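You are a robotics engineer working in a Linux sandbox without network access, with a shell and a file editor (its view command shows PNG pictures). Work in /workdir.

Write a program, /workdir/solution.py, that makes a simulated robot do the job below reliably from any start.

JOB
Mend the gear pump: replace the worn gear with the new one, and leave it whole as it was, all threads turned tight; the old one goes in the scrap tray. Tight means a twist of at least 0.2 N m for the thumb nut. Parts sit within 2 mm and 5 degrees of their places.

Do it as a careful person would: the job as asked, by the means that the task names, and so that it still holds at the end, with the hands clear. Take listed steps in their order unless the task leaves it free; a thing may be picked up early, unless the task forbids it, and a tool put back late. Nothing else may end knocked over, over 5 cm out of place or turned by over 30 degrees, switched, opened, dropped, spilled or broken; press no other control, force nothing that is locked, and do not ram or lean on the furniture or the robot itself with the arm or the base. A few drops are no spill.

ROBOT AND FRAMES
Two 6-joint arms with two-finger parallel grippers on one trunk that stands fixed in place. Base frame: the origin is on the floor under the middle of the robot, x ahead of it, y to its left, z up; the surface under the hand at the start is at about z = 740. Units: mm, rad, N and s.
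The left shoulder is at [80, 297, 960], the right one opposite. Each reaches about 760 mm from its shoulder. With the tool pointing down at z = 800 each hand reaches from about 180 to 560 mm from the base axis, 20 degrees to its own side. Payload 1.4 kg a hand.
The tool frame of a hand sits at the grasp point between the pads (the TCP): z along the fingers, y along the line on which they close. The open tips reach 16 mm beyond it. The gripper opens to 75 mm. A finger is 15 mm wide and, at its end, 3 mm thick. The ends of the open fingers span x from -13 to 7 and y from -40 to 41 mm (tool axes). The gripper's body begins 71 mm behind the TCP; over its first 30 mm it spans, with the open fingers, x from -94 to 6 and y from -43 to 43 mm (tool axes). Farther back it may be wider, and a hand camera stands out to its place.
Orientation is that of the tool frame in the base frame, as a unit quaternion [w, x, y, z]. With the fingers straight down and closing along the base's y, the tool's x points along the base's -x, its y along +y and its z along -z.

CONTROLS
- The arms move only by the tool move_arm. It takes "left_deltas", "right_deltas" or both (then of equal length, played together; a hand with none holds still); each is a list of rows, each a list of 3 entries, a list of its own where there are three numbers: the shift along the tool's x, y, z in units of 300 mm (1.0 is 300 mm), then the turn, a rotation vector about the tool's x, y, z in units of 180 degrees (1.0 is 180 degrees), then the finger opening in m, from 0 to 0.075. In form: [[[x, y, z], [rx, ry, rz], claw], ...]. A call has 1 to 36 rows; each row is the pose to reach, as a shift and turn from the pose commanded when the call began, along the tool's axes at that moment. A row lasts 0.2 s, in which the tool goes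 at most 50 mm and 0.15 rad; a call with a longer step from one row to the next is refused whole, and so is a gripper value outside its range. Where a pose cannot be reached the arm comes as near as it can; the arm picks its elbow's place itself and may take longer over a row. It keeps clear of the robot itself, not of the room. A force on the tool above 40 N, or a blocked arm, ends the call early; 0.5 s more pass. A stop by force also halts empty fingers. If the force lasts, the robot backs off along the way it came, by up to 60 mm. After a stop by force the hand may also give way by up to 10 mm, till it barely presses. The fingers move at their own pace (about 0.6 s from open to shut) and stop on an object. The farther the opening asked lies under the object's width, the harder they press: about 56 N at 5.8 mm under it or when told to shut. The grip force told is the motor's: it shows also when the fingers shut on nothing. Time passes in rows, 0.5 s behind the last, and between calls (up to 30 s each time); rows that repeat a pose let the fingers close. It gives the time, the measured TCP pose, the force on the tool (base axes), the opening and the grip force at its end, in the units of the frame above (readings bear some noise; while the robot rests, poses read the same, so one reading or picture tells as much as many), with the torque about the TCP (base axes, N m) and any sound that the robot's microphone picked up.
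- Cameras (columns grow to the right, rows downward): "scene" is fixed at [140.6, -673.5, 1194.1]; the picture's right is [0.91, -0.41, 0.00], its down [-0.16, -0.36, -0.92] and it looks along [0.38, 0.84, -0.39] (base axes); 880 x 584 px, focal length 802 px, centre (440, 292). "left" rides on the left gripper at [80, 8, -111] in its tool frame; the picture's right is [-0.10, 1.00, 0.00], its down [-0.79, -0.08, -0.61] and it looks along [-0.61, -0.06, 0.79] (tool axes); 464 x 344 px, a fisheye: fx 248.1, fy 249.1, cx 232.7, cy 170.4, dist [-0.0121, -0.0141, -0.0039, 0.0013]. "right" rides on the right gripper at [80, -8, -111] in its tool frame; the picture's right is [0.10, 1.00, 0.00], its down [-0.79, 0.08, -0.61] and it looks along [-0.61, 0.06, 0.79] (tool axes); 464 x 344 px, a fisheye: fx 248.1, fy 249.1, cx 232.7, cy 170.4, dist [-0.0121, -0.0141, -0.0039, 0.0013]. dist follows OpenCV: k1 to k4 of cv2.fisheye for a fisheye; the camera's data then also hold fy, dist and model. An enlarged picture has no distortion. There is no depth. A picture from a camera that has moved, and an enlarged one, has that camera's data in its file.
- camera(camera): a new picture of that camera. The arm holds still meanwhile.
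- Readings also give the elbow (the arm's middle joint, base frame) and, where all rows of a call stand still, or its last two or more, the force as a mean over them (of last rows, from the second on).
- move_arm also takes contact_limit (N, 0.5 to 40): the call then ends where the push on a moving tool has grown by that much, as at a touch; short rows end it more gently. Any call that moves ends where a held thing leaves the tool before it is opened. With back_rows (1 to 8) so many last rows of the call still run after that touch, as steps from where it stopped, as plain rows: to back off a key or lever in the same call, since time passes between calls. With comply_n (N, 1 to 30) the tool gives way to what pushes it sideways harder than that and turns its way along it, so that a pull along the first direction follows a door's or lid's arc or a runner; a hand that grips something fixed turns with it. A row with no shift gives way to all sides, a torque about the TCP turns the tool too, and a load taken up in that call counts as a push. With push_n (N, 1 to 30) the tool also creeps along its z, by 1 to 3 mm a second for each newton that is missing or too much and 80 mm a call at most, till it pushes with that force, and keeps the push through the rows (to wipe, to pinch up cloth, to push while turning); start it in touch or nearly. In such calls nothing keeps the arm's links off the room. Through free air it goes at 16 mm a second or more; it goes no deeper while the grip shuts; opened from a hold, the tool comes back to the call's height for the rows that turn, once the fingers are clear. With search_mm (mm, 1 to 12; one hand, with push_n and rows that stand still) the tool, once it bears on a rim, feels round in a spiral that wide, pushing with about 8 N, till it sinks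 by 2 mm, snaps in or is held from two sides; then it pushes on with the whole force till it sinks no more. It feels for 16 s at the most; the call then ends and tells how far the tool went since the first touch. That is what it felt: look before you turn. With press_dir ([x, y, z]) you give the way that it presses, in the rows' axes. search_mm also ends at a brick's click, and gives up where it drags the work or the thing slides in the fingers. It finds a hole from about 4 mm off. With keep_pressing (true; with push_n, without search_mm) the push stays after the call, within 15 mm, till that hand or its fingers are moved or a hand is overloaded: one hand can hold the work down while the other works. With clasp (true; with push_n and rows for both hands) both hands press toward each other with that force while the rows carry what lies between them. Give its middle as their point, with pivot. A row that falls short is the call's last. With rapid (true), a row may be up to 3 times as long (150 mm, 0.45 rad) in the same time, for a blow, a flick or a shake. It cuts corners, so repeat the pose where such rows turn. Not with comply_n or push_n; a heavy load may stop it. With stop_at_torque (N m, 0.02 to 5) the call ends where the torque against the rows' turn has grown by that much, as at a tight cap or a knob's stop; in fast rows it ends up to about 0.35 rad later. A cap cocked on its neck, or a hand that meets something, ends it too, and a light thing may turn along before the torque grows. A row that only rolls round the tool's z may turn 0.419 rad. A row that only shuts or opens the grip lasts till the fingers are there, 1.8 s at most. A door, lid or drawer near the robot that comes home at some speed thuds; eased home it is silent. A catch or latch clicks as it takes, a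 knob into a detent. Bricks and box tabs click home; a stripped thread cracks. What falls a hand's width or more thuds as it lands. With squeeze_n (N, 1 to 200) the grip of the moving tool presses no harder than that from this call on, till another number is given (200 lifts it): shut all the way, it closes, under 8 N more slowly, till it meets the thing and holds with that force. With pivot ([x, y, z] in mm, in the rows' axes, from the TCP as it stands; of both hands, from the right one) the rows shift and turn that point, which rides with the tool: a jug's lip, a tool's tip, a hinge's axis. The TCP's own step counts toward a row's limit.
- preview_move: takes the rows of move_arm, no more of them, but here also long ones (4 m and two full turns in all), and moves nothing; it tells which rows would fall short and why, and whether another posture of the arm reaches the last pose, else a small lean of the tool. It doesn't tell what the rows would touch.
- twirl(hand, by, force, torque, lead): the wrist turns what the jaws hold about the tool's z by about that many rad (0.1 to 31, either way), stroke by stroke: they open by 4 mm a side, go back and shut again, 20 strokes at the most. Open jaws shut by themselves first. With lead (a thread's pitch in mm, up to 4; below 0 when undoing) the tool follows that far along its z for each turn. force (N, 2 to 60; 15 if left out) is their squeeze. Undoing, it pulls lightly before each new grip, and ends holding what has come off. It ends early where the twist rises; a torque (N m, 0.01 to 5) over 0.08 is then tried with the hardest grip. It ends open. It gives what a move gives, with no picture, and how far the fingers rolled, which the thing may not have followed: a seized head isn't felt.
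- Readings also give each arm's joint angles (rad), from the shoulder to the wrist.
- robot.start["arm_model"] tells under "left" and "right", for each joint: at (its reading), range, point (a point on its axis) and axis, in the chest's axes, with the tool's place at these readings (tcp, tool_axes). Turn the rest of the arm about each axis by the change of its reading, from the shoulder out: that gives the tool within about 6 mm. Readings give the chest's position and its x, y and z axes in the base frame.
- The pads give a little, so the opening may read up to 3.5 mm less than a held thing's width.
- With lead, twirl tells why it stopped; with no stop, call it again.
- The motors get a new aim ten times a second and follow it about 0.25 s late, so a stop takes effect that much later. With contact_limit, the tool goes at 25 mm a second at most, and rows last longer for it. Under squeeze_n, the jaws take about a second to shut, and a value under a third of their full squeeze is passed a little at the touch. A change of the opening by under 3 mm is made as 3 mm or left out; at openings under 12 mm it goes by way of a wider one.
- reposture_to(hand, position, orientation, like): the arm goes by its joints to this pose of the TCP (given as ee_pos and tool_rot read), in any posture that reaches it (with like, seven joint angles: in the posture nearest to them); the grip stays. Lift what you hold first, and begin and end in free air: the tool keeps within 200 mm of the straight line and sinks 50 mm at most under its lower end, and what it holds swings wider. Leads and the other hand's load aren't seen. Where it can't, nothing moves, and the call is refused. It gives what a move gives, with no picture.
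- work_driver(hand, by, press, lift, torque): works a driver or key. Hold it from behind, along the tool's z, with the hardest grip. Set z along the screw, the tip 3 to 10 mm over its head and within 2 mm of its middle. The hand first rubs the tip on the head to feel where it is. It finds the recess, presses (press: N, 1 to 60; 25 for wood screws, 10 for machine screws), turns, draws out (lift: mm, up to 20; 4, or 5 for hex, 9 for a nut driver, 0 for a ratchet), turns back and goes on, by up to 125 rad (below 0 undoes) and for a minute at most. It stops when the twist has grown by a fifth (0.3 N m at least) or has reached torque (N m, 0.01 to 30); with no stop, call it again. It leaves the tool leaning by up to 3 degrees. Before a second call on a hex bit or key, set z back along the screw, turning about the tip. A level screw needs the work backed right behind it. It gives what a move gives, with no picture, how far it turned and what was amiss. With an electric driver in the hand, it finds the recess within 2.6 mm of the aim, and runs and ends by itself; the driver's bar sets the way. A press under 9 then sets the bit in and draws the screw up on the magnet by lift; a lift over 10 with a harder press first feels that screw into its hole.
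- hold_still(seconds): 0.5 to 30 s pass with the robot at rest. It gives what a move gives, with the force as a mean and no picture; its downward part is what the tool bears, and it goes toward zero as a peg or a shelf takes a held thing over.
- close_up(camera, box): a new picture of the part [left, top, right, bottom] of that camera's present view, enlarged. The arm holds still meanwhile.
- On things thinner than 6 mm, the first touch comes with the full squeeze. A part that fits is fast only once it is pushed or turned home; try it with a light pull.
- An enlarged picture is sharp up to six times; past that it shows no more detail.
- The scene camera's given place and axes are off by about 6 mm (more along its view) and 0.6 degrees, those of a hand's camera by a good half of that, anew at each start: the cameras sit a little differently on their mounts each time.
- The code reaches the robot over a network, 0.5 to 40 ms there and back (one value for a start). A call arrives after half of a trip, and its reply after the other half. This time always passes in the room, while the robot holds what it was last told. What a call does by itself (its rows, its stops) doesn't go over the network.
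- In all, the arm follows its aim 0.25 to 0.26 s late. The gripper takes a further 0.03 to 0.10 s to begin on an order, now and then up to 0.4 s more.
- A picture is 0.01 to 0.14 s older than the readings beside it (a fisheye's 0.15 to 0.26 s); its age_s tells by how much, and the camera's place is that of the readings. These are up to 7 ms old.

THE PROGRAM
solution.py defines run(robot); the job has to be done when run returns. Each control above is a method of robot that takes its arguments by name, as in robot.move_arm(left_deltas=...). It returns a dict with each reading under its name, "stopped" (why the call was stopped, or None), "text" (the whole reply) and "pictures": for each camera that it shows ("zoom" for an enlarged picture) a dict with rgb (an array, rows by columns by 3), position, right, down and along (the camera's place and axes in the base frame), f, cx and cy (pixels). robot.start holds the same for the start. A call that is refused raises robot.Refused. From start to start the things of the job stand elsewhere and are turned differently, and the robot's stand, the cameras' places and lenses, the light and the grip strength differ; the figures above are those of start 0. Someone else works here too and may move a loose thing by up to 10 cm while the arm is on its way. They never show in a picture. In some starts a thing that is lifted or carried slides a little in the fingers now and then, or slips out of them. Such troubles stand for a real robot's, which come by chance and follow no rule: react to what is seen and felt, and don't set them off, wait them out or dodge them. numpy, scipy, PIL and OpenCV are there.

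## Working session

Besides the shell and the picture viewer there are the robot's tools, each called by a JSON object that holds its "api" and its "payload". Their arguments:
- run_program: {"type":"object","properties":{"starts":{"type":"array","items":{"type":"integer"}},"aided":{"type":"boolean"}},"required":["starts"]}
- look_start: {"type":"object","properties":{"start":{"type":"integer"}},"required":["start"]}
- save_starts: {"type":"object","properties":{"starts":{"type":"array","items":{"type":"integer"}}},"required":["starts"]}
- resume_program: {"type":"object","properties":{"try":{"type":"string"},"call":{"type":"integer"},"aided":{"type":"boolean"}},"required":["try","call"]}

Start 0 reads:
t: 0.0
left_ee_pos: [294.3, 264.1, 984.2]
left_tool_rot: [0.001, 0.001, 1.0, 0.003]
left_force: [-0.1, 0.1, -0.3]
left_torque: [0.02, 0.0, 0.03]
left_gripper_width: 75.0
left_finger_force: 0.1
left_joint angles: [0.131, 0.031, 0.0, 1.778, 1.333, 1.576, 0.131]
left_elbow: [87.9, 296.0, 1223.9]
right_ee_pos: [272.5, 9.0, 984.3]
right_tool_rot: [-0.001, -0.001, 1.0, 0.002]
right_force: [-0.1, -0.5, 0.6]
right_torque: [-0.01, 0.0, 0.01]
right_gripper_width: 75.0
right_finger_force: 0.1
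right_joint angles: [0.876, 0.524, 0.0, 1.145, 1.471, 1.567, 0.874]
right_elbow: [157.0, -183.0, 1189.0]
chest position: [0.0, 0.1, 959.9]
chest axes: [[1.0, -0.0004, 0.0], [0.0004, 1.0, 0.0], [0.0, 0.0, 1.0]]
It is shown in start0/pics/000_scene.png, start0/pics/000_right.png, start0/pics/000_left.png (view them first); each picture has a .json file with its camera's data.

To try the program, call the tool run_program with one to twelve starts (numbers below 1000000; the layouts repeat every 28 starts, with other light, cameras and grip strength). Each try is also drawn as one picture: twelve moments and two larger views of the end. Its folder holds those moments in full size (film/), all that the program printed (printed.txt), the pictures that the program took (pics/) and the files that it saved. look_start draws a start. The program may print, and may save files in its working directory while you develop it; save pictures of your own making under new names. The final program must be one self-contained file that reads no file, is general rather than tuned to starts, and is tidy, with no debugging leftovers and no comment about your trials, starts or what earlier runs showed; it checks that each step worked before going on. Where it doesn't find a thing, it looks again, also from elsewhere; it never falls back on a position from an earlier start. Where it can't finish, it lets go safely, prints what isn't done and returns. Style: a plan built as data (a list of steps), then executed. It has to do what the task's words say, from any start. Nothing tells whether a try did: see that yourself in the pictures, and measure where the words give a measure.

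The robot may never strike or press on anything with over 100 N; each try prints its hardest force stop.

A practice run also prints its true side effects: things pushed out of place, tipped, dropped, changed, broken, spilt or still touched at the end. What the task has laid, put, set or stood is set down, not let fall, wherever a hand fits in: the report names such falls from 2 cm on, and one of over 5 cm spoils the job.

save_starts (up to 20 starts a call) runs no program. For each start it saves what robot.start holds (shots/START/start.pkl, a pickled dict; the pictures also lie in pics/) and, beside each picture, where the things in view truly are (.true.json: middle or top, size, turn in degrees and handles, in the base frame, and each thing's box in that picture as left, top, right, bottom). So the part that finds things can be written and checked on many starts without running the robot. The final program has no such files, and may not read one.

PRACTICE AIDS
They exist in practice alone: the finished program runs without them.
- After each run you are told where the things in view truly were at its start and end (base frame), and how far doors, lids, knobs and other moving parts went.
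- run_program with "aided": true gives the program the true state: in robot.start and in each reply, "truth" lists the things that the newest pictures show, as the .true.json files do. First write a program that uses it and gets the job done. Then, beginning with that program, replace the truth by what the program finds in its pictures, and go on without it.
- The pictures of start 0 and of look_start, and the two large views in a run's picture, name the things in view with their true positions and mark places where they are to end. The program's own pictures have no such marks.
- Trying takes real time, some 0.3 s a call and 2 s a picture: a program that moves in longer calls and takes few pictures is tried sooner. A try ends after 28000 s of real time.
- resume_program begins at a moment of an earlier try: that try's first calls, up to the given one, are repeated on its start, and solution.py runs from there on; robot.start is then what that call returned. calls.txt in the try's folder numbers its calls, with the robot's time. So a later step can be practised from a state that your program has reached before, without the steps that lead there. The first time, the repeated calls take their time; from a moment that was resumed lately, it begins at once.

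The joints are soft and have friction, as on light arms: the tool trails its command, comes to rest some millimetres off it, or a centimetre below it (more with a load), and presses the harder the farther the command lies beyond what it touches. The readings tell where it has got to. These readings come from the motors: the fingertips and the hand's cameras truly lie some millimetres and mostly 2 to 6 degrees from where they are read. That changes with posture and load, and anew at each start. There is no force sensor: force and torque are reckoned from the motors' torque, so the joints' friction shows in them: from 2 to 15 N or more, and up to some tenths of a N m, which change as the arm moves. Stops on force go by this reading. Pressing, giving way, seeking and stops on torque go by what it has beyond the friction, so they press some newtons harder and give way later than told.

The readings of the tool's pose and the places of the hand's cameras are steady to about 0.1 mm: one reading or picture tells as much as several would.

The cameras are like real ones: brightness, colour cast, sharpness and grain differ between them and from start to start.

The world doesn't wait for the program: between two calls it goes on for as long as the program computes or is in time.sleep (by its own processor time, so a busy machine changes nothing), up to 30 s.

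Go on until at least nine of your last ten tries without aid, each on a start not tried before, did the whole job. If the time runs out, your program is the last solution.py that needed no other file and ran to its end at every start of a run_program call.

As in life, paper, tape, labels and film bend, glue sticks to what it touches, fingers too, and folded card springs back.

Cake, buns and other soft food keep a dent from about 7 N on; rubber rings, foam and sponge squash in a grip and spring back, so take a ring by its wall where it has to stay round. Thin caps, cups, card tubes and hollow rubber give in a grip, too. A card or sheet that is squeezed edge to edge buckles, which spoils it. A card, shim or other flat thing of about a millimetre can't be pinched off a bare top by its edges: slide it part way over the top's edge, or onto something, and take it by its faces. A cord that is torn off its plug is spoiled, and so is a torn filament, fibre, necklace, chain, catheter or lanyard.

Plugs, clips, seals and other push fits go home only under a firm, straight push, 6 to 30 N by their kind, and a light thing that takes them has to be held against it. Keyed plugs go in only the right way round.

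```bash
cd /workdir; ls -laR . | head -50; cat start0/pics/*.json; nproc; free -g; python3 -V
```

```text
.:
total 16
drwxr-xr-x  4 agent agent 4096 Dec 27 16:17 .
drwxr-xr-x 22 root  root  4096 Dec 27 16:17 ..
drwxr-xr-x  2 agent agent 4096 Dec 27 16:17 pics
drwxr-xr-x  3 agent agent 4096 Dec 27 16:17 start0

./pics:
total 8
drwxr-xr-x 2 agent agent 4096 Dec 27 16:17 .
drwxr-xr-x 4 agent agent 4096 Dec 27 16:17 ..

./start0:
total 12
drwxr-xr-x 3 agent agent 4096 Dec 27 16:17 .
drwxr-xr-x 4 agent agent 4096 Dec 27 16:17 ..
drwxr-xr-x 2 agent agent 4096 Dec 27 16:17 pics

./start0/pics:
total 1088
drwxr-xr-x 2 agent agent   4096 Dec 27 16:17 .
drwxr-xr-x 3 agent agent   4096 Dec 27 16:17 ..
-rw-r--r-- 1 agent agent    271 Jan  1  1970 000_left.json
-rw-r--r-- 1 agent agent 216289 Jan  1  1970 000_left.png
-rw-r--r-- 1 agent agent    272 Jan  1  1970 000_right.json
-rw-r--r-- 1 agent agent 211365 Jan  1  1970 000_right.png
-rw-r--r-- 1 agent agent    195 Jan  1  1970 000_scene.json
-rw-r--r-- 1 agent agent 663183 Jan  1  1970 000_scene.png
{"position": [213.5, 271.1, 1094.8], "right": [0.1004, 0.9949, 0.0046], "down": [0.786, -0.0822, 0.6128], "along": [0.61, -0.0579, -0.7903], "f": 248.1, "cx": 232.7, "cy": 170.4, "fy": 249.1, "dist": [-0.0121, -0.0141, -0.0039, 0.0013], "model": "fisheye", "age_s": 0.23}{"position": [191.0, 0.0, 1095.0], "right": [-0.0983, 0.9952, 0.0033], "down": [0.7882, 0.0759, 0.6108], "along": [0.6076, 0.0626, -0.7918], "f": 248.1, "cx": 232.7, "cy": 170.4, "fy": 249.1, "dist": [-0.0121, -0.0141, -0.0039, 0.0013], "model": "fisheye", "age_s": 0.232}{"position": [140.6, -673.5, 1194.1], "right": [0.91, -0.4146, 0.0], "down": [-0.1628, -0.3572, -0.9197], "along": [0.3814, 0.8369, -0.3926], "f": 802.3, "cx": 440.0, "cy": 292.0, "age_s": 0.023}2
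               total        used        free      shared  buff/cache   available
Mem:               3           0           3           0           0           3
Swap:              0           0           0
Python 3.13.15
```

View /workdir/start0/pics/000_scene.png

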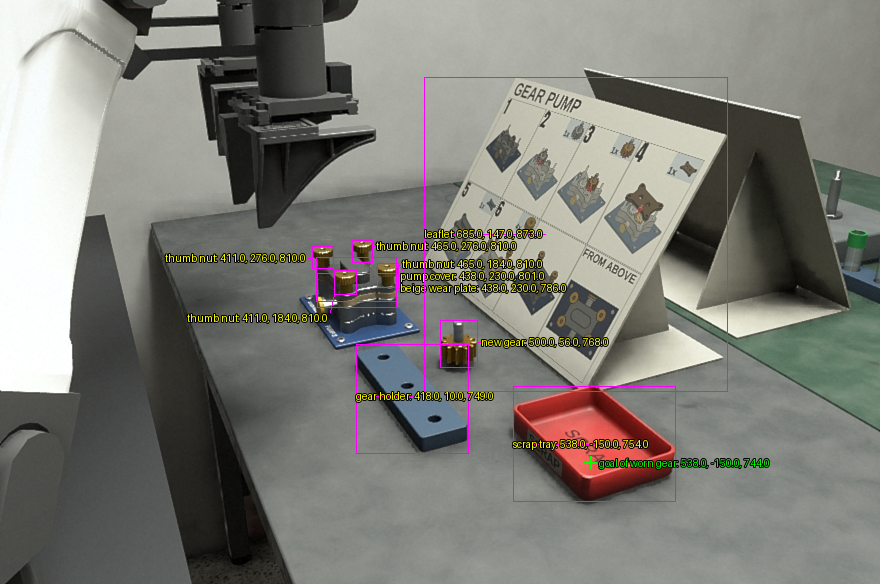

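View /workdir/start0/pics/000_right.png

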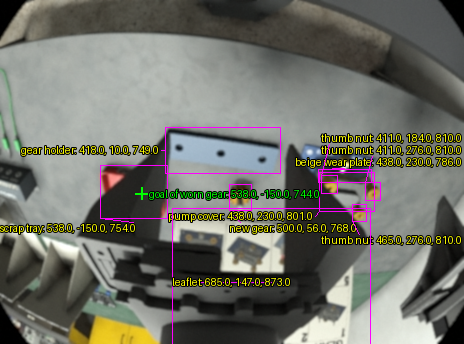

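View /workdir/start0/pics/000_left.png

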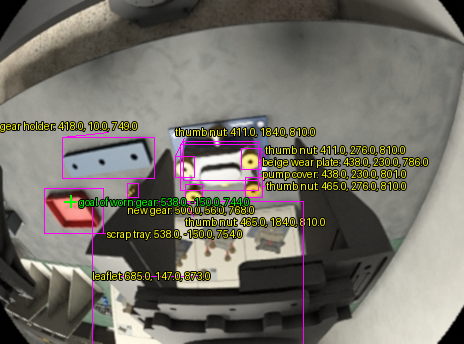

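{"api": "save_starts", "payload": {"starts": [0,1,2,3,4,5,6,7,8,9,10,11,12,13,14,15,16,17,18,19]}}

```text
shots/0: start.pkl, pics/000_scene.true.json, pics/000_right.true.json, pics/000_left.true.json
shots/1: start.pkl, pics/000_scene.true.json, pics/000_right.true.json, pics/000_left.true.json
shots/2: start.pkl, pics/000_scene.true.json, pics/000_right.true.json, pics/000_left.true.json
shots/3: start.pkl, pics/000_scene.true.json, pics/000_right.true.json, pics/000_left.true.json
shots/4: start.pkl, pics/000_scene.true.json, pics/000_right.true.json, pics/000_left.true.json
shots/5: start.pkl, pics/000_scene.true.json, pics/000_right.true.json, pics/000_left.true.json
shots/6: start.pkl, pics/000_scene.true.json, pics/000_right.true.json, pics/000_left.true.json
shots/7: start.pkl, pics/000_scene.true.json, pics/000_right.true.json, pics/000_left.true.json
shots/8: start.pkl, pics/000_scene.true.json, pics/000_right.true.json, pics/000_left.true.json
shots/9: start.pkl, pics/000_scene.true.json, pics/000_right.true.json, pics/000_left.true.json
shots/10: start.pkl, pics/000_scene.true.json, pics/000_right.true.json, pics/000_left.true.json
shots/11: start.pkl, pics/000_scene.true.json, pics/000_right.true.json, pics/000_left.true.json
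shots/12: start.pkl, pics/000_scene.true.json, pics/000_right.true.json, pics/000_left.true.json
shots/13: start.pkl, pics/000_scene.true.json, pics/000_right.true.json, pics/000_left.true.json
shots/14: start.pkl, pics/000_scene.true.json, pics/000_right.true.json, pics/000_left.true.json
shots/15: start.pkl, pics/000_scene.true.json, pics/000_right.true.json, pics/000_left.true.json
shots/16: start.pkl, pics/000_scene.true.json, pics/000_right.true.json, pics/000_left.true.json
shots/17: start.pkl, pics/000_scene.true.json, pics/000_right.true.json, pics/000_left.true.json
shots/18: start.pkl, pics/000_scene.true.json, pics/000_right.true.json, pics/000_left.true.json
shots/19: start.pkl, pics/000_scene.true.json, pics/000_right.true.json, pics/000_left.true.json
```

```bash
cd /workdir; cat > solution.py <<'E'
from PIL import Image
def run(robot):
    print(robot.start.keys())
    print(robot.start['text'])
    print(robot.start['arm_model'])
    for i,b in enumerate([[420,70,730,390],[470,80,600,220],[570,110,720,260],[420,170,560,320],[520,220,660,380],[290,225,430,355],[420,305,500,380],[345,335,480,460]]):
        r=robot.close_up(camera='scene',box=b)
        z=r['pictures']['zoom']
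        print({k:v for k,v in z.items() if k!='rgb'}, z['rgb'].shape)
    print(r['text'])
    print({k:v for k,v in r.items() if k!='pictures'})
E
```

```text
(no output)
```

{"api": "run_program", "payload": {"starts": [0], "aided": true}}

```text
start 0: the program ran to its end; ended at 0 s after 8 calls; force stops 0; side effects: none; picture: runs/002_start0/film.png
truly, at the start (base frame, mm): new gear middle [500.0, 56.0, 768.0], turned -120.0 degrees; beige wear plate middle [438.0, 230.0, 786.0], turned -90.0 degrees; pump cover middle [438.0, 230.0, 801.0], turned -90.0 degrees; thumb nut middle [411.0, 276.0, 810.0], turned -90.0 degrees; thumb nut middle [465.0, 276.0, 810.0], turned -90.0 degrees; thumb nut middle [411.0, 184.0, 810.0], turned -90.0 degrees; thumb nut middle [465.0, 184.0, 810.0], turned -90.0 degrees; scrap top [538.0, -150.0, 744.0], turned -90.0 degrees; gear holder middle [418.0, 10.0, 749.0], turned -90.0 degrees; scrap tray middle [538.0, -150.0, 754.0], turned -90.0 degrees; leaflet middle [685.0, 147.0, 873.0], turned -90.0 degrees
truly, at the end (base frame, mm): new gear middle [500.0, 56.0, 768.0], turned -120.0 degrees; beige wear plate middle [438.0, 230.0, 786.0], turned -90.0 degrees; pump cover middle [438.0, 230.0, 801.0], turned -90.0 degrees; thumb nut middle [411.0, 276.0, 810.0], turned -90.0 degrees; thumb nut middle [465.0, 276.0, 810.0], turned -90.0 degrees; thumb nut middle [411.0, 184.0, 810.0], turned -90.0 degrees; thumb nut middle [465.0, 184.0, 810.0], turned -90.0 degrees; scrap top [538.0, -150.0, 744.0], turned -90.0 degrees; gear holder middle [418.0, 10.0, 749.0], turned -90.0 degrees; scrap tray middle [538.0, -150.0, 754.0], turned -90.0 degrees; leaflet middle [685.0, 147.0, 873.0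], turned -90.0 degrees
), 'f': 2928.3, 'cx': -107.5, 'cy': 262.8, 'age_s': 0.023} (584, 880, 3)
{'position': array([ 140.6, -673.5, 1194.1]), 'right': array([ 0.91  , -0.4146,  0.    ]), 'down': array([-0.1628, -0.3572, -0.9197]), 'along': array([ 0.3814,  0.8369, -0.3926]), 'f': 3604.0, 'cx': 799.4, 'cy': 301.0, 'age_s': 0.019} (584, 880, 3)
{'position': array([ 140.6, -673.5, 1194.1]), 'right': array([ 0.91  , -0.4146,  0.    ]), 'down': array([-0.1628, -0.3572, -0.9197]), 'along': array([ 0.3814,  0.8369, -0.3926]), 'f': 6247.0, 'cx': 284.3, 'cy': -101.2, 'age_s': 0.029} (584, 880, 3)
{'position': array([ 140.6, -673.5, 1194.1]), 'right': array([ 0.91  , -0.4146,  0.    ]), 'down': array([-0.1628, -0.3572, -0.9197]), 'along': array([ 0.3814,  0.8369, -0.3926]), 'f': 3748.2, 'cx': 568.5, 'cy': -200.9, 'age_s': 0.049} (584, 880, 3)
4.67 times; it has an f, cx and cy of its own
{'stopped': None, 'text': '4.67 times; it has an f, cx and cy of its own', '4.67 times; it has an f, cx and cy of its own': '', 'truth': [{'name': 'new gear', 'centre': [500.0, 56.0, 768.0], 'size': [42.0, 42.0, 55.0], 'yaw': -120.0, 'tilt': 0, 'foot_top_z': [740.0, 795.0]}, {'name': 'beige wear plate', 'centre': [438.0, 230.0, 786.0], 'size': [111.0, 73.0, 8.0], 'yaw': -90.0, 'tilt': 0, 'foot_top_z': [782.0, 790.0]}, {'name': 'pump cover', 'centre': [438.0, 230.0, 801.0], 'size': [111.0, 73.0, 22.0], 'yaw': -90.0, 'tilt': 0, 'foot_top_z': [790.0, 812.0]}, {'name': 'thumb nut', 'centre': [411.0, 276.0, 810.0], 'size': [26.0, 26.0, 24.0], 'yaw': -90.0, 'tilt': 0, 'foot_top_z': [798.0, 822.0]}, {'name': 'thumb nut', 'centre': [465.0, 276.0, 810.0], 'size': [26.0, 26.0, 24.0], 'yaw': -90.0, 'tilt': 0, 'foot_top_z': [798.0, 822.0]}, {'name': 'thumb nut', 'centre': [411.0, 184.0, 810.0], 'size': [26.0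, 26.0, 24.0], 'yaw': -90.0, 'tilt': 0, 'foot_top_z': [798.0, 822.0]}, {'name': 'thumb nut', 'centre': [465.0, 184.0, 810.0], 'size': [26.0, 26.0, 24.0], 'yaw': -90.0, 'tilt': 0, 'foot_top_z': [798.0, 822.0]}, {'name': 'scrap', 'top': [538.0, -150.0, 744.0], 'size': [124.0, 94.0], 'yaw': -90.0}, {'name': 'gear holder', 'centre': [418.0, 10.0, 749.0], 'size': [190.0, 50.0, 18.0], 'yaw': -90.0, 'tilt': 0, 'foot_top_z': [740.0, 758.0]}, {'name': 'scrap tray', 'centre': [538.0, -150.0, 754.0], 'size': [130.0, 100.0, 28.0], 'yaw': -90.0, 'tilt': 0, 'foot_top_z': [740.0, 768.0]}, {'name': 'leaflet', 'centre': [685.0, 147.0, 873.0], 'size': [420.0, 193.0, 265.0], 'yaw': -90.0, 'tilt': 0, 'foot_top_z': [740.0, 1005.0]}]}
```

```bash
cd /workdir; ls -R runs | head -40; head -c 5000 runs/002_start0/printed.txt; cat runs/002_start0/calls.txt
```

```text
runs:
002_start0

runs/002_start0:
calls.txt
film
film.png
pics
printed.txt
solution.py

runs/002_start0/film:
00_0s.png
01_0s.png
02_0s.png
03_0s.png
04_0s.png
05_0s.png
06_0s.png
07_0s.png
08_0s.png
09_0s.png
10_0s.png
11_0s.png

runs/002_start0/pics:
000_left.json
000_left.png
000_right.json
000_right.png
000_scene.json
000_scene.png
001_zoom.json
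001_zoom.png
002_zoom.json
002_zoom.png
003_zoom.json
003_zoom.png
004_zoom.json
004_zoom.png
dict_keys(['stopped', 'text', 't', 'left_ee_pos', 'left_tool_rot', 'left_force', 'left_torque', 'left_gripper_width', 'left_finger_force', 'left_joint angles', 'left_elbow', 'right_ee_pos', 'right_tool_rot', 'right_force', 'right_torque', 'right_gripper_width', 'right_finger_force', 'right_joint angles', 'right_elbow', 'chest position', 'chest axes', 'truth', 'pictures', 'arm_model'])
t: 0.0
left_ee_pos: [294.3, 264.1, 984.2]
left_tool_rot: [0.001, 0.001, 1.0, 0.003]
left_force: [-0.1, 0.1, -0.3]
left_torque: [0.02, 0.0, 0.03]
left_gripper_width: 75.0
left_finger_force: 0.1
left_joint angles: [0.131, 0.031, 0.0, 1.778, 1.333, 1.576, 0.131]
left_elbow: [87.9, 296.0, 1223.9]
right_ee_pos: [272.5, 9.0, 984.3]
right_tool_rot: [-0.001, -0.001, 1.0, 0.002]
right_force: [-0.1, -0.5, 0.6]
right_torque: [-0.01, 0.0, 0.01]
right_gripper_width: 75.0
right_finger_force: 0.1
right_joint angles: [0.876, 0.524, 0.0, 1.145, 1.471, 1.567, 0.874]
right_elbow: [157.0, -183.0, 1189.0]
chest position: [0.0, 0.1, 959.9]
chest axes: [[1.0, -0.0004, 0.0], [0.0004, 1.0, 0.0], [0.0, 0.0, 1.0]]
{'left': {'at': [0.1316, 0.03054, 0.0, 1.77762, 1.33273, 1.57568, 0.1309], 'range': [[-2.58309, 3.01942], [-1.53589, 2.05949], [0.0, 0.0], [0.03491, 3.05433], [-1.53589, 1.53589], [0.03491, 3.10669], [-2.05949, 2.05949]], 'point': [[60.0, 300.0, -40.9], [79.8, 297.3, 0.0], [79.8, 297.3, 0.0], [87.8, 296.3, 263.9], [337.9, 263.2, 264.6], [377.1, 258.0, 190.6], [338.0, 263.4, 155.3]], 'axis': [[0.0, 0.0, -1.0], [0.1313, 0.9913, 0.0], [0.0, 0.0, 0.0], [0.1313, 0.9913, 0.0], [0.1313, 0.9913, 0.0], [0.9913, -0.1313, 0.0006], [-0.0012, -0.0047, 1.0]], 'slides': [False, False, False, False, False, False, False], 'tcp': [294.1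, 264.0, 24.2], 'tool_axes': [[-1.0, 0.0007, -0.0012], [0.0007, 1.0, 0.0047], [0.0012, 0.0047, -1.0]]}, 'right': {'at': [0.87685, 0.52273, 0.0, 1.14563, 1.47219, 1.56713, 0.87389], 'range': [[-2.58309, 3.01942], [-1.53589, 2.05949], [0.0, 0.0], [0.03491, 3.05433], [-1.53589, 1.53589], [0.03491, 3.10669], [-2.05949, 2.05949]], 'point': [[60.0, -300.0, -40.9], [72.8, -284.6, 0.0], [72.8, -284.6, 0.0], [157.1, -183.3, 228.7], [316.8, 8.6, 264.6], [342.1, 39.1, 190.6], [316.8, 8.8, 155.3]], 'axis': [[0.0, 0.0, 1.0], [-0.7687, 0.6396, 0.0], [0.0, 0.0, 0.0], [-0.7687, 0.6396, 0.0], [-0.7687, 0.6396, 0.0], [-0.6396, -0.7687, -0.0011], [-0.0021, 0.0032, -1.0]], 'slides': [False, False, False, False, False, False, False], 'tcp': [272.5, 9.1, 24.4], 'tool_axes': [[-1.0, -0.0029, 0.0021], [-0.0029, 1.0, 0.0032], [-0.0021, 0.0032, -1.0]]}}
{'position': array([ 140.6, -673.5, 1194.1]), 'right': array([ 0.91  , -0.4146,  0.    ]), 'down': array([-0.1628, -0.3572, -0.9197]), 'along': array([ 0.3814,  0.8369, -0.3926]), 'f': 1464.1, 'cx': 193.6, 'cy': 405.1, 'age_s': 0.02} (584, 880, 3)
{'position': array([ 140.6, -673.5, 1194.1]), 'right': array([ 0.91  , -0.4146,  0.    ]), 'down': array([-0.1628, -0.3572, -0.9197]), 'along': array([ 0.3814,  0.8369, -0.3926]), 'f': 3346.6, 'cx': 43.7, 'cy': 884.3, 'age_s': 0.04} (584, 880, 3)
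{'position': array([ 140.6, -673.5, 1194.1]), 'right': array([ 0.91  , -0.4146,  0.    ]), 'down': array([-0.1628, -0.3572, -0.9197]), 'along': array([ 0.3814,  0.8369, -0.3926]), 'f': 3123.5, 'cx': -358.1, 'cy': 708.6, 'age_s': 0.026} (584, 880, 3)
{'position': array([ 140.6, -673.5, 1194.1]), 'right': array([ 0.91  , -0.4146,  0.    ]), 'down': array([-0.1628, -0.3572, -0.9197]), 'along': array([ 0.3814,  0.8369, -0.3926]), 'f': 3123.5, 'cx': 245.3, 'cy': 475.0, 'age_s': 0.046} (584, 880, 3)
{'position': array([ 140.6, -673.5, 1194.1]), 'right': array([ 0.91  , -0.4146,  0.    ]), 'down': array([-0.1628, -0.3572, -0.9197]), 'along': array([ 0.3814,  0.8369, -0.3926]), 'f': 2928.3, 'cx': -107.5, 'cy': 262.8, 'age_s': 0.023} (584, 880, 3)
{'position': array([ 140.6, -673.5, 1194.1]), 'right': array([ 0.91  , -0.4146,  0.    ]), 'down': array([-0.1628, -0.3572, -0.9197]), 'along': array([ 0.3814,  0.8369, -0.3926]), 'f': 3604.0, 'cx': 799.4, 'cy': 301.0, 'age_s': 0.019} (584, 880, 3)
{'position': array([ 140.6, -673.5, 1194.1]), 'right': array([ 0.91  , -0.4146,  0.    ]), 'down': array([-0.1628, -0.3572, -0.9197]), 'along': array([ 0.3814,  0.8369, -0.3926]), 'f': 6247.0, 'cx': 284.3, 'cy': -101.2, 'age_s': 0.029} (584, 880, 3)
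{'position': array([ 140.6, -673.5, 1194.1]), 'right': array([ 0.91  , -0.4146,  0.    ]), 'down': array([-0.1628, -0.3572, -0.9197]), 'along': array([ 0.3814,  0.8369, -0.3926]), 'f': 3748.2, 'cx': 568.5, 'cy': -200.9, 'age_s': 0.049} (584, 880, 3)
4.67 times; it has an f, cx and cy of its own
{'stopped': None, 'text': '4.67 times; it has an f, cx and cy of its own', '4.67 times; it has an f, cx and cy of its own': '', 'truth': [{'name': 'new gear', 'centre': [500.0, 56.0, 768.0], 'size': [42.0, 42.0, 55.0], 'yaw': -120.0, 'tilt': 0, 'foot_top_z': [740.0, 795.0]}, {'name': 'beige wear plate', 'centre': [438.0, 230.0, 786.0], 'size': [111.0, 73.0, 8.0], 'yaw': -90.0, 'tilt': 0, 'foot_top_z': [782.1 0.0 s close_up
2 0.1 s close_up
3 0.1 s close_up
4 0.1 s close_up
5 0.1 s close_up
6 0.1 s close_up
7 0.1 s close_up
8 0.2 s close_up
```

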